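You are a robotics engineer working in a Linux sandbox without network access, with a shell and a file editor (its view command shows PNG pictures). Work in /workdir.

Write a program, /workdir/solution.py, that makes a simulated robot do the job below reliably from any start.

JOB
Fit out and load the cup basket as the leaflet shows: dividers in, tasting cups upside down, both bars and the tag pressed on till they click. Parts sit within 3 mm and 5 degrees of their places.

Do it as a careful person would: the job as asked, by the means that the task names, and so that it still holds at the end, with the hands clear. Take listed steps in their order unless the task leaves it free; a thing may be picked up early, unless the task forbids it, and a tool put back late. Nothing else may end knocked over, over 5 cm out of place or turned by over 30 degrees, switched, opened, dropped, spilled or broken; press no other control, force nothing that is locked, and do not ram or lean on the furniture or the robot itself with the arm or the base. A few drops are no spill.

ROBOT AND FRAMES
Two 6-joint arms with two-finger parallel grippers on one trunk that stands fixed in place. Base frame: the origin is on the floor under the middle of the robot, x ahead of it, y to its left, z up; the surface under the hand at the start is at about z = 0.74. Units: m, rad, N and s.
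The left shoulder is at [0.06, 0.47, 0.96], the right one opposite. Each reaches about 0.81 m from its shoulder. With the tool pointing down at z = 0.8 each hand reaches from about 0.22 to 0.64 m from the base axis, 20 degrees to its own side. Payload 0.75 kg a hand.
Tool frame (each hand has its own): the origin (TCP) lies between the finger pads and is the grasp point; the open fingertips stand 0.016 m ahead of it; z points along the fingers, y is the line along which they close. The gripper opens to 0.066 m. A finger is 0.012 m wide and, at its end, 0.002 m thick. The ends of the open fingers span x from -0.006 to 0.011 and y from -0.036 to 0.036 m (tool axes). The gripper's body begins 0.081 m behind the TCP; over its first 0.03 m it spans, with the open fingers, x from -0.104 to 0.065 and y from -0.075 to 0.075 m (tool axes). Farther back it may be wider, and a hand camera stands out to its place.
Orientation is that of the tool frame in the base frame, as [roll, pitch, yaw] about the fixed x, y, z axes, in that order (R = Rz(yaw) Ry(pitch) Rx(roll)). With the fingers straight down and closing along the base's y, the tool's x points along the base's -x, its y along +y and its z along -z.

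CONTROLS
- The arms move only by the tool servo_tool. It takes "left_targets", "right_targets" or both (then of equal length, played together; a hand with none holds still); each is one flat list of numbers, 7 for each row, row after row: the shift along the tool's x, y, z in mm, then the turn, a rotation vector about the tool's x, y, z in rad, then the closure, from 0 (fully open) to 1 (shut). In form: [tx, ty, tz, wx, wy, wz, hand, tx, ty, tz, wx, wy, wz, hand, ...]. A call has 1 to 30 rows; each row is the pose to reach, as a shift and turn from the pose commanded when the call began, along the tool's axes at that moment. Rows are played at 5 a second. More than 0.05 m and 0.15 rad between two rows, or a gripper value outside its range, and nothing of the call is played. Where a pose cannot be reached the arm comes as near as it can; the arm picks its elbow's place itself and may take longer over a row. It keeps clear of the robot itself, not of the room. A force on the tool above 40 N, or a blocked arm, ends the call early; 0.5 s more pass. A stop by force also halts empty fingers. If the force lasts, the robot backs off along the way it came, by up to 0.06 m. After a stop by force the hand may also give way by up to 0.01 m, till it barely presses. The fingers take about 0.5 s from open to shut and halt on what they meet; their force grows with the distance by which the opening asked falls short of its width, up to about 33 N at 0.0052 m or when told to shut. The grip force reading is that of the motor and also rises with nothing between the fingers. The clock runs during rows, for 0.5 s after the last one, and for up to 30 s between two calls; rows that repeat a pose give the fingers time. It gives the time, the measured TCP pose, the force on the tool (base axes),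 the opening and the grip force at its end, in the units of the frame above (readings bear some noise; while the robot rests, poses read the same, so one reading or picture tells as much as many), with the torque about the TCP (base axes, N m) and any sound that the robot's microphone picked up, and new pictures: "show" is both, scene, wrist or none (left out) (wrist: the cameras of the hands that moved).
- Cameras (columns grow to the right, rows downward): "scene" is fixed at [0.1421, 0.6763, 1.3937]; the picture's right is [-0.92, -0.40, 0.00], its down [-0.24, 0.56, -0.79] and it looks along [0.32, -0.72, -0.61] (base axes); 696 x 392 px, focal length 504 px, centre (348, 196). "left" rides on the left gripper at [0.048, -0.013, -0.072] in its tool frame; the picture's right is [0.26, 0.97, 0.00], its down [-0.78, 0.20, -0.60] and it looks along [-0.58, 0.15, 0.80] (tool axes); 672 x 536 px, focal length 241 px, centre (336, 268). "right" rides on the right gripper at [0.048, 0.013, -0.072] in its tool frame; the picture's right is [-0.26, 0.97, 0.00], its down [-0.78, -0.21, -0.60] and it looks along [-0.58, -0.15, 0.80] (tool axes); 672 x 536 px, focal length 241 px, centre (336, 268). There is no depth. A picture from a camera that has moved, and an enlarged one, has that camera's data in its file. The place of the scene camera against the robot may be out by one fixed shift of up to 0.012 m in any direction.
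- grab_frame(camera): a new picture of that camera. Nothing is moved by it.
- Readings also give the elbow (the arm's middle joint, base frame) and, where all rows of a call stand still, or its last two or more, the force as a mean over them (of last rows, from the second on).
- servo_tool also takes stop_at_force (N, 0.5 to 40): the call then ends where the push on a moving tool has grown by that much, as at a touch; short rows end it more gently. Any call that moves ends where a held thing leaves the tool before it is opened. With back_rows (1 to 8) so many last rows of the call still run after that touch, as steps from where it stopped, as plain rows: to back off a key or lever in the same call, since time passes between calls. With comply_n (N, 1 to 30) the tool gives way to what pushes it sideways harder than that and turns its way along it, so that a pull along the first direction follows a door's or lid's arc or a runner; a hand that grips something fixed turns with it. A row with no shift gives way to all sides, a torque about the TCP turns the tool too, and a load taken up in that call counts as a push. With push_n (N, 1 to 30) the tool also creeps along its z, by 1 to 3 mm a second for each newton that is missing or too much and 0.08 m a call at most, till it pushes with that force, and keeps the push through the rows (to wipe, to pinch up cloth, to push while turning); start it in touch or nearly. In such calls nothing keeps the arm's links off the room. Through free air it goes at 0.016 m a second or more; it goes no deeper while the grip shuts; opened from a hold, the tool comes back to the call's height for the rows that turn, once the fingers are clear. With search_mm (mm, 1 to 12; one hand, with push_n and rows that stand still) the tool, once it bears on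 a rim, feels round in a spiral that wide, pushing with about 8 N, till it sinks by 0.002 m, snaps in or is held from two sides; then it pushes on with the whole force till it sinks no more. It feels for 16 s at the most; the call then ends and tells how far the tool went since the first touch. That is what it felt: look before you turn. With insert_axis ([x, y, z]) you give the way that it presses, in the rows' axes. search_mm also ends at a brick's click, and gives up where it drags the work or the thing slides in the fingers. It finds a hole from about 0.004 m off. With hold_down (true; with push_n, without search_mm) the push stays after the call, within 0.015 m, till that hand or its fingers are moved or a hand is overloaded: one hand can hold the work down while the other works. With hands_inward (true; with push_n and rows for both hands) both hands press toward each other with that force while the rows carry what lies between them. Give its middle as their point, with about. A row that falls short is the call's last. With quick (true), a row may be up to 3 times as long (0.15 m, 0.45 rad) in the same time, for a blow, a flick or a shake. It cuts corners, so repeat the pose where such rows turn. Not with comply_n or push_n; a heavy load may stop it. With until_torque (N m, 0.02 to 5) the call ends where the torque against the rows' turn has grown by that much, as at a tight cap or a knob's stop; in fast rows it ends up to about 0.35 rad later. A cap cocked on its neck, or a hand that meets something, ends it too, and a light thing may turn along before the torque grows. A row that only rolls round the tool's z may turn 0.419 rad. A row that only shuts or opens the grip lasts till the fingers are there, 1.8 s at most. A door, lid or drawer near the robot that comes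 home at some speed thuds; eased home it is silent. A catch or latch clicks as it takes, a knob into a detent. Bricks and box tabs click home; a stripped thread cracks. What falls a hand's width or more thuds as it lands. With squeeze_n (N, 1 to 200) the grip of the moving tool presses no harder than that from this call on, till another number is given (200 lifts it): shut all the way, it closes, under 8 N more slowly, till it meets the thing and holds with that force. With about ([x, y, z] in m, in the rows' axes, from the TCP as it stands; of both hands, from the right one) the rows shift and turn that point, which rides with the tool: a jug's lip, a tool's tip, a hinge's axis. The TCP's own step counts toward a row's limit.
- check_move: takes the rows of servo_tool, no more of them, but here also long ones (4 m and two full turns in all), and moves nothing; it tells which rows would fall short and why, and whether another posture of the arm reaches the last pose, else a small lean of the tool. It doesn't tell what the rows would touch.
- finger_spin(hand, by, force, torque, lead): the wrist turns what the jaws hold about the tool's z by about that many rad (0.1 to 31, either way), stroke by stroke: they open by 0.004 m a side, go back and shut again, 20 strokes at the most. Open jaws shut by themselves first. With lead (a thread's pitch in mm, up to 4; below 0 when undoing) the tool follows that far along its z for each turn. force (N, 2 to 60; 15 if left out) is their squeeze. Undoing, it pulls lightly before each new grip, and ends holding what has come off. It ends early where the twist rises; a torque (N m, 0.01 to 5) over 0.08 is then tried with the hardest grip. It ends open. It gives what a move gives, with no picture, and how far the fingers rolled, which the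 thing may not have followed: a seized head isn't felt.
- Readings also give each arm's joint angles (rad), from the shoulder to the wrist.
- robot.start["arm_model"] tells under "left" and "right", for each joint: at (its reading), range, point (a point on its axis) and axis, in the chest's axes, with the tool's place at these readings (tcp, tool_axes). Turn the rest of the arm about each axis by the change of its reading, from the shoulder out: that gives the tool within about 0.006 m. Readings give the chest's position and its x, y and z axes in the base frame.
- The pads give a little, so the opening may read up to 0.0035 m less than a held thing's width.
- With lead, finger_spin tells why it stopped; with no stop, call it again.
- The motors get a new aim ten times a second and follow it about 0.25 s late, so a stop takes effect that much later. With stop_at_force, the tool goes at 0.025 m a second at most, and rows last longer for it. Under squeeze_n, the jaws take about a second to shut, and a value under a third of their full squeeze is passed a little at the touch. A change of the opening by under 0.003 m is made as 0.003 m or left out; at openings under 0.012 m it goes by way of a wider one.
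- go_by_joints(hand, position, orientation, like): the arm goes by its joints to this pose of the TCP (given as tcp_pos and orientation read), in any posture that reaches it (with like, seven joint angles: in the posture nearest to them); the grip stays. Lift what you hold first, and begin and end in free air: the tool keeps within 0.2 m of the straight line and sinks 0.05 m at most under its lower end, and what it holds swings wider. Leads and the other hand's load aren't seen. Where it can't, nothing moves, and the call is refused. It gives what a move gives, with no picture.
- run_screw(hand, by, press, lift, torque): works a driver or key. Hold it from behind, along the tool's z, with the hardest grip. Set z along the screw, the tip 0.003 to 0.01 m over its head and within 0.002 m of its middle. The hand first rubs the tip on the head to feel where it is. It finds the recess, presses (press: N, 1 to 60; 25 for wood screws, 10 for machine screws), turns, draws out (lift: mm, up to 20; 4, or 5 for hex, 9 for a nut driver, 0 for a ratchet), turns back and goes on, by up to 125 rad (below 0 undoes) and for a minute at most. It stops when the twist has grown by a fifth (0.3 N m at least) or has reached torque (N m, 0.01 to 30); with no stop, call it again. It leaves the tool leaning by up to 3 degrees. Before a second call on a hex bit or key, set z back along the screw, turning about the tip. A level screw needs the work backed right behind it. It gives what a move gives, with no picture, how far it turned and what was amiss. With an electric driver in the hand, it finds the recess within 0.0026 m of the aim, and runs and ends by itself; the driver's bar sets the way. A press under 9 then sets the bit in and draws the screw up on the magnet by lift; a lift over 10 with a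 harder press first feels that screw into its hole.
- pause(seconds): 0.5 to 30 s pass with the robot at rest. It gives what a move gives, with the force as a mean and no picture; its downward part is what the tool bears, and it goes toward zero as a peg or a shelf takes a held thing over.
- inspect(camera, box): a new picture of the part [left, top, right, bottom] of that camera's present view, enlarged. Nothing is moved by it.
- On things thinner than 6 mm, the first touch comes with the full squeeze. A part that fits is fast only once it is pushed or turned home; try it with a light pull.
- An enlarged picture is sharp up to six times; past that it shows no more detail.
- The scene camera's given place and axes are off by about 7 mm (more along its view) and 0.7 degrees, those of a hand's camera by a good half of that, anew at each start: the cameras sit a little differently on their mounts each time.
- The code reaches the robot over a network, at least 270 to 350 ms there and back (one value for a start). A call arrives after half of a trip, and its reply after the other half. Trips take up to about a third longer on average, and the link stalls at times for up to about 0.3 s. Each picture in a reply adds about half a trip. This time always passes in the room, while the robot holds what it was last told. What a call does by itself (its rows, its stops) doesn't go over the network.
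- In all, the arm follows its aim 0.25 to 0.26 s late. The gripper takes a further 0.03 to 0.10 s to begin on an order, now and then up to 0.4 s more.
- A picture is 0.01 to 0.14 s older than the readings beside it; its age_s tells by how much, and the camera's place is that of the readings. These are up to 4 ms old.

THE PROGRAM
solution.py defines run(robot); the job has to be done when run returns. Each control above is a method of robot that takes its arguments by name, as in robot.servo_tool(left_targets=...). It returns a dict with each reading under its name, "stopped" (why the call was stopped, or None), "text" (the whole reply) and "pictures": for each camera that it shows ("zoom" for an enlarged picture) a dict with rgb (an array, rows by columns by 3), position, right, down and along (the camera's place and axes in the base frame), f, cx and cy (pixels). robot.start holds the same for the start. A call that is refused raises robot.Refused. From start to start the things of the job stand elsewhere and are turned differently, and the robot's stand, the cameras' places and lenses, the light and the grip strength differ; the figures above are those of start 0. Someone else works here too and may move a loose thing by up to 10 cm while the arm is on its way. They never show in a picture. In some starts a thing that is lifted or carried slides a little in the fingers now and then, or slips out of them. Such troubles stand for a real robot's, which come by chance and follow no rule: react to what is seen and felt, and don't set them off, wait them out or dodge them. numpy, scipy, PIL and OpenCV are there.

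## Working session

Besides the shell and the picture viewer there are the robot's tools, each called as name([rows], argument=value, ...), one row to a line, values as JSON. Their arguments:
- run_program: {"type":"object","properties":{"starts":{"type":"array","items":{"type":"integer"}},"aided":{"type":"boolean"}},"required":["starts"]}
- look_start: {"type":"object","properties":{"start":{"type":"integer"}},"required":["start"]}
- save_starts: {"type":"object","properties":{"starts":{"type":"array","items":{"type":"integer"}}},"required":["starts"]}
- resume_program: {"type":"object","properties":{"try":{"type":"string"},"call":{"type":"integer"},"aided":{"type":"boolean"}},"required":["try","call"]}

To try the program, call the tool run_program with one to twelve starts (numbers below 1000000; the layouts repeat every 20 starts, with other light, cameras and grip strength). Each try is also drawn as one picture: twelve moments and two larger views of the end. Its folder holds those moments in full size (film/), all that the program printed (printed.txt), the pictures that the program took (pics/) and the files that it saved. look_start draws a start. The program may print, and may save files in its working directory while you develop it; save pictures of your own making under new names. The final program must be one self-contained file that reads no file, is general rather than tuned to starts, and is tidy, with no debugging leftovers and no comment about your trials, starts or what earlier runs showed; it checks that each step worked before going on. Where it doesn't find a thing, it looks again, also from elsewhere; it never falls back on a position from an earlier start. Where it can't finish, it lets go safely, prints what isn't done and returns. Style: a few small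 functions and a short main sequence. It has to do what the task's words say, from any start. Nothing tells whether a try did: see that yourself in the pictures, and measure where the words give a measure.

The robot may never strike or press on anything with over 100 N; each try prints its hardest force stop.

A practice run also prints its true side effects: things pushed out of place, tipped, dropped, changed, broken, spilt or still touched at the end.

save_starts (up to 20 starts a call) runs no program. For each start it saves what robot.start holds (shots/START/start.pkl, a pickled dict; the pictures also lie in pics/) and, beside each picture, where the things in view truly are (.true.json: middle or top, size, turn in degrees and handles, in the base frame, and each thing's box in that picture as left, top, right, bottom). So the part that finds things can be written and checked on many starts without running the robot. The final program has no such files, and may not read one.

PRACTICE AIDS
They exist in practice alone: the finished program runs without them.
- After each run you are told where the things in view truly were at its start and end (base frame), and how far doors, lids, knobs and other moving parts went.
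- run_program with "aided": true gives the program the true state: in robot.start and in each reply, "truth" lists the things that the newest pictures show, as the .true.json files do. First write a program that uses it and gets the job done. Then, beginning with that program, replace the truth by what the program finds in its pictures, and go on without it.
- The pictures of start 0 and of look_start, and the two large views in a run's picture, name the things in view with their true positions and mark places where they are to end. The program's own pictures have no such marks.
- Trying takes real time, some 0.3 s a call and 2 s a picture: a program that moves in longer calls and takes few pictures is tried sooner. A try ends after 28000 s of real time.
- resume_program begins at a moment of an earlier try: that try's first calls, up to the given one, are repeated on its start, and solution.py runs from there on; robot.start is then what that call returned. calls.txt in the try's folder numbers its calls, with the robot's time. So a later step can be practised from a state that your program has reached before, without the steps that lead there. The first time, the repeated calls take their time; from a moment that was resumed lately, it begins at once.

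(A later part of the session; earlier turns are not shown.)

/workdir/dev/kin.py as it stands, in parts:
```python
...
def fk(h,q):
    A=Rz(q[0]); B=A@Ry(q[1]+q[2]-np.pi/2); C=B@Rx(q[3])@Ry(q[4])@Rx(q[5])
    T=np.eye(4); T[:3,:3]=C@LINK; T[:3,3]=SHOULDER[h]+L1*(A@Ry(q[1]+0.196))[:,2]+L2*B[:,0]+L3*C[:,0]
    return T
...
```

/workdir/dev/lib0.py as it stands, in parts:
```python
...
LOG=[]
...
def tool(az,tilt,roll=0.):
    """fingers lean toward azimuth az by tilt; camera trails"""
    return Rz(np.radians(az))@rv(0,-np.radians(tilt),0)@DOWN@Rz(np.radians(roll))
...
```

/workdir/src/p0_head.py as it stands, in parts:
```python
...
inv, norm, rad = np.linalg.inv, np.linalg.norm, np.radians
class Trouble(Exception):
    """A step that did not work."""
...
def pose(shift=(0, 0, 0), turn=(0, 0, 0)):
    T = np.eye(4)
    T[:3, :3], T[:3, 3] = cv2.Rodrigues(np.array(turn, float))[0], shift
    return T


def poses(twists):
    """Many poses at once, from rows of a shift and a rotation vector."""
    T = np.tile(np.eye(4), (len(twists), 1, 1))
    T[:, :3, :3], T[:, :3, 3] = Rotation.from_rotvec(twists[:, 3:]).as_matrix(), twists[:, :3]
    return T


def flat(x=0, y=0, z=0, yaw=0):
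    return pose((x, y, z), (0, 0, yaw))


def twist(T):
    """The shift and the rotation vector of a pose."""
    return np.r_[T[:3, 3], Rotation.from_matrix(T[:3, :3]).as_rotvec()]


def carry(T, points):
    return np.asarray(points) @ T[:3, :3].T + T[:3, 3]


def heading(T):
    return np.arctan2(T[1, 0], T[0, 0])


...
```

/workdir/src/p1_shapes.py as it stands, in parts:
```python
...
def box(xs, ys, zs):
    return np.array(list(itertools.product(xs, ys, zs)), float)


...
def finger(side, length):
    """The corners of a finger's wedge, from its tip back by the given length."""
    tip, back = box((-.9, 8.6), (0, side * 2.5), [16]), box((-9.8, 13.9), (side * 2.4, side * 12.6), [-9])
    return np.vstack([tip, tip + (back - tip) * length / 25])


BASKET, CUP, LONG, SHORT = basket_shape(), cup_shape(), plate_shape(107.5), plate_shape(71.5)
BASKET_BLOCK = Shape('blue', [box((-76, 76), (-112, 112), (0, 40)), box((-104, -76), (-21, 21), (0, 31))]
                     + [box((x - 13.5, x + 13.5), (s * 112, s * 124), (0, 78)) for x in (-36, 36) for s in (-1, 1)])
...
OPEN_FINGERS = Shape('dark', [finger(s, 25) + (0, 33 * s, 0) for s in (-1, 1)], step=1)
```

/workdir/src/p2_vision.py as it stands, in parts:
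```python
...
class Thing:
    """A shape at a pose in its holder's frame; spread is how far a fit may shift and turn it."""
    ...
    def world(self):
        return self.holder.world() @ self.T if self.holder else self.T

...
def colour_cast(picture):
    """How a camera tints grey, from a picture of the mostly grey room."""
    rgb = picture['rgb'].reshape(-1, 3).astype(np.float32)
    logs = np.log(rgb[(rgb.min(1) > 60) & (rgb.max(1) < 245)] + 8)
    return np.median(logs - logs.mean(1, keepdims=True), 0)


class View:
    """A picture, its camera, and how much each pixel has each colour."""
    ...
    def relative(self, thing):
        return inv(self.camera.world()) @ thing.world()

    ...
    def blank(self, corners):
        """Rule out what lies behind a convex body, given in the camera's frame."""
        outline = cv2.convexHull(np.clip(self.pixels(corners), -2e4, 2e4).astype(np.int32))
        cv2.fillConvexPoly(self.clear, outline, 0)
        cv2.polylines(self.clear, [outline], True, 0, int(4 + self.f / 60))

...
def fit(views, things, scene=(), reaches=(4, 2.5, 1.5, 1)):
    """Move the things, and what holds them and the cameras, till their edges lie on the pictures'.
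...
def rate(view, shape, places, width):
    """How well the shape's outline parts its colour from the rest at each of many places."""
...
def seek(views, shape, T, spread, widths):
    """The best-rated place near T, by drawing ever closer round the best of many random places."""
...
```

View /workdir/tmp/a.png

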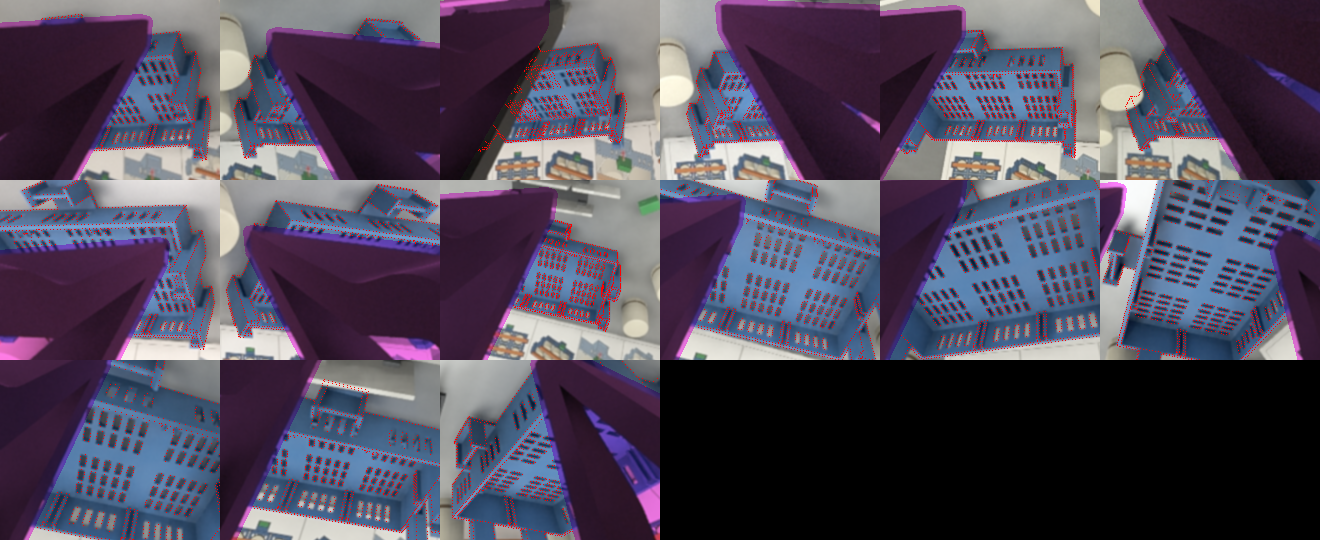

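```bash
cd /workdir/src && cat > p3_arm.py <<'EOF'

# ---------------------------------------------------------------- arms

UPPER_ARM, FOREARM, WRIST, ELBOW_OFFSET = 305.85, 300., 199.8, .196
TOOL_AXES = pose(turn=(0, np.pi / 2, 0))
LEVERS = np.array([650, 650, 400, 200, 200, 120])


def shoulder(side):
    return np.array([60, 470 * side, 960.])


def forward(side, q):
    """The tool's pose for waist, shoulder, elbow, forearm roll, wrist pitch and wrist roll."""
    return (pose(shoulder(side), (0, 0, q[0])) @ pose(turn=(0, q[1] + ELBOW_OFFSET, 0))
            @ pose((0, 0, UPPER_ARM), (0, q[2] - ELBOW_OFFSET - np.pi / 2, 0)) @ pose((FOREARM, 0, 0), (q[3], 0, 0))
            @ pose(turn=(0, q[4], 0)) @ pose((WRIST, 0, 0), (q[5], 0, 0)) @ TOOL_AXES)


def wrist_from_shoulder(side, T):
    return T[:3, 3] - WRIST * T[:3, 2] - shoulder(side)


def inverse(side, T):
    """The joints for a pose of the tool; for one out of reach, for the nearest with the same axes."""
    w = wrist_from_shoulder(side, T)
    span = min(norm(w), 600)
    bend = np.arccos((span ** 2 - UPPER_ARM ** 2 - FOREARM ** 2) / (2 * UPPER_ARM * FOREARM))
    lean = np.arctan2(norm(w[:2]), w[2]) - np.arctan2(FOREARM * np.sin(bend), UPPER_ARM + FOREARM * np.cos(bend))
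    waist = np.arctan2(w[1], w[0])
    M = inv(flat(yaw=waist) @ pose(turn=(0, lean + bend - np.pi / 2, 0))) @ T @ TOOL_AXES.T
    return np.array([waist, lean - ELBOW_OFFSET, bend + ELBOW_OFFSET, np.arctan2(M[1, 0], -M[2, 0]),
                     np.arccos(M[0, 0]), np.arctan2(M[0, 1], M[0, 2])])


def tool_pose(point, azimuth, tilt):
    """Fingers down, leaning by tilt toward the azimuth (degrees), with the camera trailing."""
    return flat(*point, rad(azimuth)) @ pose(turn=(0, np.pi - rad(tilt), 0))


def viewpoint(side, point, azimuth, tilt, distance):
    """The tool's pose from which the camera sees a point just past the fingertips."""
    return tool_pose(point, azimuth, tilt) @ pose(np.array([.14, 0, -.99]) * distance - (48, -13 * side, -72))


def between(A, B, step):
    """Poses on the straight way from A to B, at most step mm apart."""
    turn = twist(inv(A) @ B)[3:]
    shift = B[:3, 3] - A[:3, 3]
    count = int(max(norm(shift), 250 * norm(turn)) / step) + 1
    return [pose(shift * k) @ A @ pose(turn=turn * k) for k in np.arange(1, count + 1) / count]


class Arm:
    """One arm, its hand and its camera. Poses are true ones: the joints' offsets are allowed for."""

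    def __init__(self, robot, name):
        self.robot, self.name, self.side = robot, name, 1 if name == 'left' else -1
        self.lens, self.cast = robot.start['pictures'][name], colour_cast(robot.start['pictures'][name])
        self.hand = Thing(None, np.eye(4))
        mount = Rotation.from_euler('xyz', (-36.65, 0, 90 - 14.85 * self.side), degrees=True)
        self.camera = Thing(None, pose((48.4, -12.8 * self.side, -72.6), mount.as_rotvec()), holder=self.hand)
        self.offsets, self.closure, self.command, self.clicks = np.zeros(6), 0., None, 0
        self.read(robot.start)

    def read(self, reply):
        turn = Rotation.from_euler('xyz', reply[self.name + '_orientation']).as_rotvec()
        self.reading = inverse(self.side, pose(np.multiply(reply[self.name + '_tcp_pos'], 1000), turn))
        self.hand.T = forward(self.side, self.reading + self.offsets)
        self.gap = reply[self.name + '_finger_gap'] * 1000
        self.clicks += reply['text'].count('click')

    def slack(self, q):
        """Gravity and friction make a joint rest anywhere in a band: its middle and half width."""
        out = norm(wrist_from_shoulder(self.side, forward(self.side, q))[:2])
        return np.array([0, -.043 * out, -11, 0, -1, 0]) / 1000, np.array([3.5, 6 + .016 * out, 9, 4, 3, 5]) / 1000

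    def swing(self, T):
        """Go by the joints; after this the robot's commanded pose is known."""
        q = inverse(self.side, T) - self.offsets
        self.command = q + self.slack(q)[0]
        T = forward(self.side, self.command)
        self.read(self.robot.go_by_joints(hand=self.name, position=(T[:3, 3] / 1000).tolist(),
                                          orientation=Rotation.from_matrix(T[:3, :3]).as_euler('xyz').tolist()))

    def play(self, commands, **options):
        """Play joint commands as rows."""
        path = [forward(self.side, q) for q in [self.command, *commands]]
        rows = [row for A, B in zip(path, path[1:]) for row in between(A, B, 35)]
        for first in range(0, len(rows), 30):
            origin, part = inv(forward(self.side, self.command)), rows[first:first + 30]
            targets = [float(value) for T in part for value in (*twist(origin @ T), self.closure)]
            reply = self.robot.servo_tool(**{self.name + '_targets': targets}, **options)
            self.read(reply)
            self.command = self.reading if reply['stopped'] else inverse(self.side, part[-1])
            if reply['stopped']:
                raise Trouble(reply['stopped'])

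    def move(self, *goals, step=28):
        """Go through the goals on straight lines, leading each joint by its slack."""
        way = [T for A, B in zip([self.hand.T, *goals], goals) for T in between(A, B, step)]
        joints = [inverse(self.side, T) - self.offsets for T in way]
        commands = []
        for before, q in zip([self.reading, *joints], joints):
            middle, half = self.slack(q)
            commands.append(q + middle + .85 * half * np.clip((q - before) * LEVERS, -1, 1))
        self.play(commands + [commands[-1]] * 2 + [q + middle])

    def settle(self, T, within=.5, tries=6):
        """Nudge the joints till the tool is at T; gives what is left of the way."""
        goal, extra = inverse(self.side, T) - self.offsets, np.zeros((3, 6))
        middle, half = self.slack(goal)
        for _ in range(tries):
            if norm(twist(self.hand.T @ inv(T))[3:]) * 110 < within > norm((self.hand.T - T)[:3, 3] * (1, 1, .5)):
                break
            short = goal - self.reading
            way = (np.sign(short) * (abs(short) * LEVERS > .4 * within)).astype(int)
            lead = way * .9 * half + extra[way, range(6)]
            self.play([goal + middle + lead] * 3 + [goal + middle])
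            extra[way, range(6)] += abs(way) * np.clip(goal - self.reading, -.25 * half, .25 * half)
        return (T - self.hand.T)[:3, 3]

    def look(self, points=None):
        """A view of everything, or enlarged round the given points."""
        if points is None:
            picture = self.robot.grab_frame(camera=self.name)['pictures'][self.name]
        else:
            size = np.array(self.lens['rgb'].shape[1::-1])
            seen = carry(inv(self.camera.world()), points)
            seen = np.clip(size / 2 + self.lens['f'] * seen[:, :2] / np.maximum(seen[:, 2:], 10), 0, size)
            half = size / 2 * np.clip((np.ptp(seen, axis=0) / size).max(), .25, .98)
            middle = np.clip((seen.min(0) + seen.max(0)) / 2, half, size - half)
            window = np.r_[middle - half, middle + half].round().astype(int).tolist()
            picture = self.robot.inspect(camera=self.name, box=window)['pictures']['zoom']
        view = View(picture, self.camera, self.cast)
        for s in (-1, 1):
            view.blank(carry(inv(self.camera.T), finger(s, 70) + (0, s * self.gap / 2, 0)))
        if self.gap < 50:
            view.blank(box((-200, 200), (-4, 200), [100]))
        return view

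EOF
cat > /workdir/src/x_cal.py <<'EOF'
import pickle,time
np.set_printoptions(suppress=True,linewidth=200,precision=2)
def grid(xs,ys,yaws,z=740):
    return poses(np.array([(x,y,z,0,0,a) for x in xs for y in ys for a in yaws],float))
def run(robot):
    arms=[Arm(robot,'left'),Arm(robot,'right')]; LOG=[]; SET=[]
    for a in arms:
        a.swing(tool_pose((300,380*a.side,1030),-20*a.side,5))
        def play(commands,_p=a.play,a=a,**k):
            q0=a.reading; _p(commands,**k); SET.append((a.name,q0,commands[-2],commands[-1],a.reading))
        a.play=play
    B=None
    for a in arms:
        s=a.side
        a.move(viewpoint(s,(560,60,760),-40*s,25,380))
        p=robot.grab_frame(camera=a.name)['pictures'][a.name]; M=a.camera.T; a.camera.spread=(2.5,2.5,5,.004,.004,.004)
        v=View(p,a.camera,a.cast); a.camera.T=inv(inv(a.hand.T)@seek([v],OPEN_FINGERS,a.hand.T,(4,4,6,0,0,0),(3,2,1)))@M
        sf=fit([v],[Thing(OPEN_FINGERS,np.eye(4),holder=a.hand)],(),(2,1,.5)); a.camera.spread=(0,)*6
        print(a.name,'fingers',np.round(sf,2),twist(inv(M)@a.camera.T)[:3])
        for k in(-1,1): v.blank(carry(inv(a.camera.T),finger(k,70)+(0,33*k,0)))
        G=grid(np.arange(400,720,10),np.arange(-150,300,10),rad([-10,0,10])); sc=rate(v,BASKET_BLOCK,G,8); B=G[sc.argmax()]
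        for n,(az,tilt,d) in enumerate([(None,0,0),(-90,28,300),(-65,35,380),(-45,12,300),(-10,28,300),(10,35,250),(-45,30,230),(-80,35,230),(-40,25,380)]):
            if az is not None:
                T=viewpoint(s,B[:3,3]+(0,0,20),az*s,tilt,d); T=forward(s,inverse(s,T)); a.move(T); e0=twist(inv(a.hand.T)@T); n0=len(SET); e=a.settle(T)
                print('  move err',(a.hand.T[:3,:3]@e0[:3]),np.degrees(e0[3:]),'settle',len(SET)-n0,e,np.degrees(twist(inv(a.hand.T)@T)[3:]),norm(wrist_from_shoulder(s,T)).round())
                v=a.look(carry(B,box((-115,90),(-135,135),(0,70))))
            T=seek([v],BASKET_BLOCK,B,(12,12,12,.06,.06,.08),(8,6,5,4,3,3,2,2))
            b=Thing(BASKET,T,(5,5,5,.03,.03,.03)); s1=fit([v],[b],(),(4,3,2,2,1.5,1,1,.7))
            print(a.name,az,np.round(s1,2),twist(b.T)*[1,1,1,57.3,57.3,57.3])
            LOG.append((a.name,a.reading,a.camera.T,v.relative(b),s1[0]))
            if n==0: B=flat(*b.T[:2,3],740,heading(b.T))
        for pt,az,tilt in(((500,B[1,3]+s*270,750),-90,0),((470,B[1,3]+s*30,750),-80,10),((340,s*150+60,750),0,0)):
            a.move(viewpoint(s,pt,az*s,tilt,380)); a.look(); LOG.append((a.name,a.reading,a.camera.T,None,0))
        a.move(tool_pose((300,380*s,1030),-20*s,5))
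    pickle.dump((LOG,SET),open('cal.pkl','wb'))
EOF
cat > /workdir/dev/build.sh <<'EOF'
#!/bin/sh
cd /workdir/src && cat "$@" > /workdir/solution.py && python3 -c "import ast;ast.parse(open('/workdir/solution.py').read())"
EOF
chmod +x /workdir/dev/build.sh; /workdir/dev/build.sh p0_head.py p1_shapes.py p2_vision.py p3_arm.py x_cal.py
cd /workdir && python3 - <<'EOF'
import solution as S, numpy as np
exec(open('dev/lib0.py').read()); exec(open('dev/kin.py').read())
q=np.array([-.5,.6,1.0,.3,1.2,.7]); print(abs(S.forward(1,q)-fk('left',q)).max(), abs(S.inverse(-1,S.forward(-1,q))-q).max())
print(abs(S.tool_pose((0,0,0),-40,20)[:3,:3]-tool(-40,20)).max())
for az,t,d in [(-90,28,300),(-65,35,380),(-45,12,300),(-10,28,300),(10,35,250),(-45,30,230),(-80,35,230),(-40,25,380)]:
    T=S.viewpoint(1,(560,60,760),az,t,d); print(T[:3,3].round(),np.linalg.norm(S.wrist_from_shoulder(1,T)).round(),S.inverse(1,T).round(2))
EOF
```

```text
1.4210854715202004e-13 3.3306690738754696e-16
2.220446049250313e-16
[573. 160. 961.] 584.0 [-0.4   0.8   0.73 -0.45  1.42  1.2 ]
[ 496.  227. 1006.] 462.0 [-0.34  0.21  1.6  -0.53  0.94  1.02]
[540.  98. 981.] 606.0 [-0.65  0.87  0.47 -0.03  1.59  0.13]
[463.  90. 961.] 510.0 [-0.86  0.46  1.33  0.36  0.99 -0.83]
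[469.  57. 911.] 537.0 [-0.97  0.68  1.16  0.62  1.11 -1.38]
[524. 115. 903.] 499.0 [-0.63  0.54  1.4  -0.13  0.68  0.24]
[560. 137. 897.] 537.0 [-0.43  0.71  1.16 -0.6   0.99  1.23]
[ 466.  156. 1034.] 499.0 [-0.65  0.24  1.4  -0.02  1.06  0.05]
```

run_program(starts=[1,3,10,12,15])

```text
start 1: the program ran to its end; ended at 236 s after 128 calls; force stops 0; side effects: none; picture: runs/011_start1/film.png
truly, at the start (base frame, m): 
truly, at the end (base frame, m): 
01 -0.01] 463.0
left -65 [0.77] [550.06 141.36 714.69   6.06  -1.24  -5.02]
  move err [ 1.74  0.66 -1.98] [ 0.27  0.09 -0.51] settle 6 [-0.45  1.36 -0.27] [ 0.08  0.2  -0.07] 582.0
left -45 [0.82] [574.28 139.68 735.93   5.37  -2.67  -3.24]
  move err [-0.47 -0.93  0.28] [ 0.04 -0.04 -0.1 ] settle 6 [-0.36  0.57 -0.82] [-0.32  0.13 -0.21] 472.0
left -10 [0.82] [573.66 126.36 745.64   5.43  -3.29  -5.02]
  move err [ 0.47  1.01 -1.59] [-0.25  0.12 -0.23] settle 5 [-0.21  0.31 -0.38] [-0.04  0.01  0.24] 489.0
left 10 [0.8] [574.31 116.09 752.82   5.06  -3.38  -5.27]
  move err [ 0.41  0.31 -1.36] [-0.18 -0.03  0.24] settle 2 [-0.19  0.31 -0.26] [ 0.03 -0.09 -0.01] 477.0
left -45 [0.8] [558.37 126.68 731.62   5.67  -2.25  -5.91]
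  move err [-0.36 -1.8  -1.2 ] [ 0.03 -0.11 -0.25] settle 2 [-0.07  0.    0.7 ] [ 0.2  -0.11 -0.02] 530.0
left -80 [0.81] [553.68 131.59 721.81   5.53  -1.96  -5.51]
  move err [-0.05 -0.13 -0.7 ] [ 0.19  0.21 -0.28] settle 1 [-0.25  0.17 -0.5 ] [ 0.08 -0.02 -0.02] 479.0
left -40 [0.84] [569.17 143.08 731.9    6.    -2.44  -4.21]
right fingers [0.46] [3.23 3.09 1.06]
right None [0.68] [556.55 132.78 751.17   3.03   1.98  -0.53]
  move err [ 0.11  1.26 -5.23] [-0.19  0.02  0.34] settle 6 [ 0.66  0.82 -5.82] [-0.2   0.02  0.44] 600.0
right -90 [0.79] [560.29 127.38 755.88   3.36   1.7   -0.61]
  move err [-3.3  -2.33  1.07] [-0.32 -0.22  0.01] settle 6 [-0.7  -0.91 -5.  ] [-0.21  0.29  0.24] 549.0
right -65 [0.8] [563.05 130.25 756.87   3.34   1.69  -1.29]
  move err [-0.89  0.51 -1.71] [-0.06  0.2   0.12] settle 6 [-0.41 -0.03 -4.  ] [-0.09  0.43  0.01] 600.0
right -45 [0.81] [556.61 127.09 747.95   3.01   1.87  -0.09]
  move err [-1.05 -0.17 -6.05] [ 0.57  0.31 -0.6 ] settle 6 [ 0.12 -0.93  2.12] [ 0.15 -0.1   0.1 ] 600.0
right -10 [0.74] [556.19 124.56 739.73   2.41   2.23   0.1 ]
  move err [-0.27 -1.88 -3.67] [ 0.78 -0.22 -0.33] settle 6 [ 0.5  -1.11  4.69] [ 0.14 -0.39  0.66] 600.0
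right 10 [0.69] [558.53 120.35 738.27   2.19   2.44  -0.15]
  move err [-0.05 -0.85 -4.3 ] [ 0.15  0.42 -0.29] settle 6 [0.79 0.02 0.76] [ 0.1  -0.21  0.01] 600.0
right -45 [0.79] [559.17 122.56 747.07   2.87   2.09  -0.37]
  move err [-0.52  0.18  1.33] [-0.02  0.01  0.02] settle 6 [-0.98 -0.63  1.08] [-0.31  0.12 -0.41] 600.0
right -80 [0.75] [562.52 122.81 754.64   3.34   1.77  -0.85]
  move err [-1.67  0.67 -1.5 ] [-0.11  0.32 -0.29] settle 6 [-0.04 -0.49  1.2 ] [-0.07 -0.02 -0.08] 600.0
right -40 [0.81] [553.49 130.17 744.95   2.75   1.89   0.34]

start 3: the program ran to its end; ended at 257 s after 142 calls; force stops 0; side effects: none; picture: runs/011_start3/film.png
truly, at the start (base frame, m): 
truly, at the end (base frame, m): 
.28  0.09] 398.0
left -65 [0.82] [516.07 164.72 750.67  -1.39   0.1   -0.01]
  move err [ 0.71  0.87 -1.67] [ 0.04  0.26 -0.23] settle 6 [ 0.23 -0.14 -0.67] [-0.  -0.2  0.1] 512.0
left -45 [0.81] [508.83 165.92 744.82  -1.38   1.32  -0.19]
  move err [-0.89  0.46 -1.22] [-0.03 -0.04 -0.1 ] settle 3 [-0.09  0.17 -0.62] [ 0.02 -0.04 -0.  ] 406.0
left -10 [0.8] [508.75 170.81 740.34  -0.77   1.54   0.45]
  move err [ 1.56  1.01 -0.38] [-0.11 -0.22  0.14] settle 6 [ 0.06 -1.09  1.02] [ 0.04 -0.22  0.  ] 424.0
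left 10 [0.77] [509.61 174.19 739.15  -0.5    1.63   0.76]
  move err [ 0.18 -0.89  0.14] [-0.21 -0.03 -0.01] settle 6 [ 0.78 -0.39  0.24] [-0.27 -0.09 -0.11] 403.0
left -45 [0.79] [514.28 170.18 744.93  -0.95   0.8    0.46]
  move err [-0.5  -0.6  -0.69] [ 0.1   0.01 -0.16] settle 6 [ 0.  -0.6  0.3] [-0.04 -0.11  0.08] 454.0
left -80 [0.79] [516.97 168.17 748.43  -1.39   0.32   0.32]
  move err [ 0.81 -0.54 -2.5 ] [0.18 0.27 0.18] settle 3 [-0.38  0.27 -0.1 ] [-0.02  0.1   0.03] 415.0
left -40 [0.83] [508.74 164.87 744.72  -1.25   1.08  -0.11]
right fingers [0.55] [ 0.73  0.24 -1.35]
right None [0.69] [513.19 180.71 752.82   4.17   4.37  -5.1 ]
  move err [-0.04 -1.08 -0.38] [-0.16  0.19  0.09] settle 6 [-1.42  0.78 -0.07] [-0.18  0.02 -0.16] 600.0
right -90 [0.78] [510.4  169.35 756.35   2.87   4.89  -4.49]
  move err [-4.08 -2.67  0.59] [0.04 0.07 0.19] settle 6 [-0.17  0.02 -5.4 ] [-0.14  0.24  0.1 ] 552.0
right -65 [0.81] [506.83 175.02 749.28   3.54   5.62  -5.09]
  move err [-1.12  1.6  -5.05] [-0.11  0.26 -0.1 ] settle 6 [ 0.48  0.04 -1.45] [0.04 0.03 0.01] 600.0
right -45 [0.82] [511.28 162.19 742.04   2.63   3.92  -4.81]
  move err [-0.47  0.24 -5.14] [ 0.53 -0.1  -0.25] settle 6 [-0.47  0.37  0.14] [ 0.09 -0.21  0.  ] 600.0
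right -10 [0.76] [509.97 161.63 734.82   3.35   3.8   -4.69]
  move err [-1.73  0.04 -2.19] [ 0.38 -0.39 -0.  ] settle 6 [-1.28 -0.31 -6.57] [ 0.6  -0.27 -0.76] 600.0
right 10 [0.75] [516.97 158.39 736.01   3.8    3.08  -4.87]
  move err [-0.87  0.33 -6.35] [ 0.35  0.37 -0.24] settle 6 [ -0.88  -0.62 -10.06] [ 0.04  0.88 -0.09] 600.0
right -45 [0.83] [507.24 165.05 741.28   3.42   5.12  -4.68]
  move err [ -0.32  -1.12 -12.01] [-0.39  0.81  0.62] settle 6 [-0.5  -1.26 -4.42] [-0.21  0.58  0.15] 600.0
right -80 [0.77] [507.34 166.05 749.4    2.88   5.86  -4.37]
  move err [-1.8   0.62 -3.31] [ 0.36  0.38 -0.29] settle 6 [-0.19 -2.12  5.85] [ 0.08 -0.19 -0.03] 600.0
right -40 [0.81] [501.41 168.01 737.73   3.09   4.51  -4.25]

start 10: the program ran to its end; ended at 261 s after 148 calls; force stops 0; side effects: none; picture: runs/011_start10/film.png
truly, at the start (base frame, m): 
truly, at the end (base frame, m): 
 0.18] 523.0
left -65 [0.79] [617.    13.33 752.93  -2.73   1.81   3.05]
  move err [ 1.15 -1.03 -5.52] [ 0.03  0.09 -0.29] settle 6 [-0.4  -0.31  1.76] [ 0.1  -0.14  0.05] 600.0
left -45 [0.83] [610.75  16.6  745.97  -2.51   1.19   2.58]
  move err [-3.85  2.74 -2.99] [ 0.07 -0.21 -0.26] settle 6 [-3.56  2.5  -7.42] [-0.19  0.42  0.35] 578.0
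left -10 [0.81] [610.59  11.41 743.28  -3.34   1.16   2.38]
  move err [-2.12 -1.06 -5.24] [-0.43  0.01  0.66] settle 6 [-1.86 -0.99  1.12] [-0.02  0.01  0.1 ] 600.0
left 10 [0.72] [611.01  16.02 740.59  -3.49   0.61   1.73]
  move err [-4.1   4.15  3.02] [-0.1  -0.38 -0.01] settle 6 [-3.39  3.14 -1.86] [ 0.11 -0.21 -0.36] 569.0
left -45 [0.81] [613.45  14.52 747.74  -3.11   1.66   2.9 ]
  move err [ 0.66  1.68 -0.02] [ 0.38 -0.45 -0.49] settle 6 [-0.73  0.56 -1.08] [ 0.38  0.01 -0.16] 600.0
left -80 [0.78] [610.65  17.06 750.61  -2.37   2.11   2.46]
  move err [-7.74  4.5  -0.26] [ 0.46 -0.08 -0.08] settle 6 [-4.15  3.4  -6.1 ] [0.1  0.38 0.03] 562.0
left -40 [0.83] [610.76   8.45 748.3   -3.18   1.48   2.53]
right fingers [0.52] [0.27 0.66 6.62]
right None [0.69] [618.24  13.04 740.57  -2.57  -0.83   3.02]
  move err [-1.17  1.82 -3.32] [-0.33  0.08  0.09] settle 6 [ 0.46 -0.33 -6.1 ] [-0.42  0.08  0.34] 600.0
right -90 [0.78] [608.79  14.9  737.64  -1.44  -0.71   3.46]
  move err [-1.32 -1.18  3.19] [ 0.01 -0.51  0.15] settle 6 [-1.02  0.15 -0.8 ] [0.04 0.01 0.01] 536.0
right -65 [0.78] [608.87  12.88 734.46  -2.11  -0.82   3.48]
  move err [ -1.08  -0.54 -10.33] [-0.22  1.18  0.18] settle 6 [-0.61  0.42  7.29] [-0.05 -0.6  -0.1 ] 600.0
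right -45 [0.83] [608.6   12.65 737.37  -1.91   0.01   3.3 ]
  move err [-1.23  0.82 -5.66] [ 0.08  0.19 -0.45] settle 6 [-1.38  0.05 -5.52] [ 0.07  0.42 -0.25] 599.0
right -10 [0.81] [615.89   7.9  740.43  -2.95  -0.44   2.68]
  move err [-2.15  0.26 -8.3 ] [ 0.67  0.13 -0.56] settle 6 [-0.64  1.25 13.97] [-0.79 -0.38  0.9 ] 600.0
right 10 [0.74] [612.47   6.94 741.1   -3.09  -0.12   2.47]
  move err [-2.72 -6.1   8.63] [-0.21 -0.83  0.71] settle 6 [-2.44 -4.83  5.44] [-0.63 -0.6   0.86] 588.0
right -45 [0.78] [615.85  13.49 738.68  -2.63  -0.7    3.16]
  move err [ 2.25 -2.18  4.67] [-0.22 -1.08  0.83] settle 6 [ 1.7  -0.99  7.36] [-0.03 -1.08  0.25] 600.0
right -80 [0.76] [601.28   8.01 736.06  -2.18  -0.17   3.39]
  move err [-3.14 -9.44  9.43] [-0.4  -0.59  0.7 ] settle 6 [-1.6  -7.89  3.5 ] [-0.31 -0.19  0.65] 579.0
right -40 [0.82] [614.94   9.95 738.62  -2.47  -0.59   3.06]

start 12: the program ran to its end; ended at 266 s after 142 calls; force stops 0; side effects: none; picture: runs/011_start12/film.png
truly, at the start (base frame, m): 
truly, at the end (base frame, m): 
0.22 -0.1 ] 451.0
left -65 [0.76] [516.99  42.22 717.64   5.98  -3.26  -2.19]
  move err [ 1.31  1.09 -3.88] [ 0.14  0.32 -0.29] settle 6 [ 0.11 -0.47 -4.01] [-0.01  0.32  0.05] 600.0
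left -45 [0.81] [534.74  32.27 737.54   4.27  -5.33   1.14]
  move err [-3.12  2.28  0.65] [-0.12 -0.1  -0.15] settle 6 [-1.21  1.99 -5.52] [-0.24  0.19  0.25] 515.0
left -10 [0.81] [533.1   12.52 756.5    2.83  -6.5   -3.03]
  move err [-3.87  0.75 -2.66] [0.21 0.07 0.42] settle 6 [-0.76  2.43 -1.18] [-0.04 -0.28  0.24] 545.0
left 10 [0.81] [527.43   3.98 760.26   2.27  -6.74  -3.76]
  move err [-0.53 -0.27 -2.26] [-0.13 -0.09  0.14] settle 6 [-1.14  0.73 -3.26] [ 0.06 -0.03 -0.06] 496.0
left -45 [0.8] [517.14  19.19 737.87   4.06  -5.06  -3.53]
  move err [-1.63  1.34 -2.98] [-0.02  0.01 -0.16] settle 6 [-0.91  0.42  1.1 ] [-0.39 -0.34 -0.01] 528.0
left -80 [0.77] [510.65  30.59 719.32   5.86  -3.55  -2.55]
  move err [-2.99 -0.21 -4.3 ] [0.18 0.1  0.18] settle 6 [ 1.51  1.19 -4.1 ] [-0.18  0.38 -0.18] 497.0
left -40 [0.82] [538.71  32.45 743.28   4.21  -5.63  -1.51]
right fingers [0.55] [ 1.7   3.85 -7.77]
right None [0.72] [515.57  26.7  746.18   1.37   0.08  -0.94]
  move err [ 0.27  1.17 -1.42] [-0.04 -0.1   0.09] settle 3 [-0.43 -0.03  0.38] [-0.04 -0.04 -0.01] 585.0
right -90 [0.81] [517.18  25.18 747.27   1.15   0.13  -1.34]
  move err [-1.09  1.41  1.11] [-0.37 -0.22  0.1 ] settle 6 [0.71 0.41 0.2 ] [ 0.1  -0.28  0.01] 461.0
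right -65 [0.81] [518.32  23.71 748.45   1.2    0.26  -1.54]
  move err [-0.42  0.33  3.67] [ 0.01 -0.37 -0.1 ] settle 6 [ 0.19  0.39 -8.16] [-0.11  0.72 -0.1 ] 600.0
right -45 [0.8] [513.84  23.61 744.4    1.22  -0.14  -0.98]
  move err [-0.19 -2.93 -1.1 ] [ 0.04 -0.21 -0.1 ] settle 6 [-0.09 -0.92  0.78] [-0.2  -0.38  0.  ] 553.0
right -10 [0.81] [514.11  23.97 744.26   1.18   0.06  -0.99]
  move err [-0.25 -0.16 -5.68] [ 0.28  0.01 -0.47] settle 6 [-0.34 -1.87 -6.28] [ 0.49 -0.1  -0.33] 589.0
right 10 [0.77] [513.62  24.19 742.72   1.28   0.01  -0.74]
  move err [-1.73  0.02  1.52] [ 0.04 -0.61 -0.09] settle 6 [-1.01 -1.36 -6.56] [ 0.04  0.19 -0.09] 523.0
right -45 [0.82] [515.52  24.12 746.31   1.36   0.11  -1.32]
  move err [-2.11 -2.57 -5.38] [-0.28 -0.11  0.06] settle 6 [-0.09 -1.06 -0.1 ] [ 0.07 -0.16  0.06] 542.0
right -80 [0.81] [517.39  23.3  747.04   1.16   0.21  -1.6 ]
  move err [-1.07 -1.61 -2.61] [-0.01 -0.19 -0.08] settle 6 [ 0.03 -1.22 -1.5 ] [ 0.23 -0.02 -0.18] 523.0
right -40 [0.81] [515.71  26.24 746.69   1.36   0.06  -1.17]

start 15: the program ran to its end; ended at 265 s after 148 calls; force stops 0; side effects: none; picture: runs/011_start15/film.png
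truly, at the start (base frame, m): 
truly, at the end (base frame, m): 
  0.01 -0.01] 503.0
left -65 [0.81] [605.16  74.5  733.34   1.5    1.19  -0.82]
  move err [ 0.39 -0.43 -1.64] [ 0.14 -0.02 -0.29] settle 6 [-0.77  0.76  6.3 ] [-0.09 -0.31 -0.01] 600.0
left -45 [0.83] [610.33  81.54 737.88   1.86   0.19   0.67]
  move err [-4.68  1.09  0.61] [ 0.32 -0.5  -0.11] settle 6 [-4.17  1.4  -6.22] [0.07 0.3  0.3 ] 532.0
left -10 [0.82] [618.72  76.77 743.09   1.51  -0.68   0.36]
  move err [-4.91  1.72 -4.01] [-0.02 -0.16  0.1 ] settle 6 [-3.02  3.65 -7.08] [-0.38 -0.11  0.33] 553.0
left 10 [0.78] [619.37  75.11 746.27   1.39  -1.06   0.45]
  move err [-4.59  1.75 -0.99] [-0.1  -0.21 -0.01] settle 6 [-3.5   2.34 -5.66] [-0.07  0.19 -0.16] 532.0
left -45 [0.8] [611.41  73.55 737.9    1.61   0.6   -0.42]
  move err [-4.14  2.11 -2.27] [-0.1  -0.39 -0.02] settle 6 [-4.87  1.84 -8.6 ] [ 0.5   0.24 -0.39] 579.0
left -80 [0.82] [608.81  73.95 736.72   1.72   1.04  -0.69]
  move err [-6.05  1.32 -1.29] [ 0.28  0.1  -0.08] settle 6 [-2.25  1.5  -5.1 ] [ 0.12  0.1  -0.18] 528.0
left -40 [0.84] [612.48  79.94 737.12   1.72   0.42   0.17]
right fingers [0.55] [-2.32  0.61  8.56]
right None [0.69] [626.38  77.63 755.37   1.6   -2.06  -2.81]
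  move err [-0.39  0.11  9.07] [ 0.41 -0.5  -0.37] settle 6 [-0.09  0.08 -5.47] [-0.37  0.19  0.44] 600.0
right -90 [0.76] [625.31  72.57 742.98   0.18  -0.71  -3.75]
  move err [-2.31 -2.47  2.77] [ 0.19 -0.39  0.24] settle 6 [-1.58 -0.76 -5.2 ] [-0.14  0.18  0.1 ] 572.0
right -65 [0.78] [625.52  75.16 747.29   0.74  -0.82  -3.15]
  move err [-0.06  0.31 -3.12] [-0.05  0.2   0.18] settle 6 [0.81 1.14 3.99] [-0.02 -0.71  0.01] 600.0
right -45 [0.82] [623.36  70.24 751.29   0.5   -1.88  -3.36]
  move err [-2.01  1.14  1.8 ] [ 0.15 -0.21  0.1 ] settle 6 [ 0.02 -0.94 -4.51] [0.38 0.42 0.11] 600.0
right -10 [0.81] [621.12  78.76 754.58   2.05  -2.65  -2.33]
  move err [ -0.4   -1.43 -12.44] [ 0.84  0.53 -0.56] settle 6 [ 0.75 -0.11 -6.53] [ 0.2   0.12 -0.  ] 600.0
right 10 [0.77] [613.65  71.61 745.92   0.83  -2.01  -1.8 ]
  move err [ 4.68 -3.49  5.25] [ 0.35 -0.61  0.26] settle 6 [ 2.21 -2.1  -2.32] [0.18 0.08 0.26] 600.0
right -45 [0.83] [617.92  77.2  749.01   1.44  -1.47  -2.9 ]
  move err [ 1.67 -2.52 -6.33] [-0.25  0.12  0.34] settle 6 [ 1.01 -1.32  0.82] [-0.15 -0.28 -0.17] 600.0
right -80 [0.79] [596.55  60.28 701.58  -2.63   4.24  -3.45]
  move err [-0.55  0.31 -4.83] [0.09 0.61 0.39] settle 6 [ 0.63 -0.89 -4.78] [-0.01  0.61  0.18] 600.0
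right -40 [0.82] [625.29  77.13 752.03   1.53  -1.78  -3.19]
```

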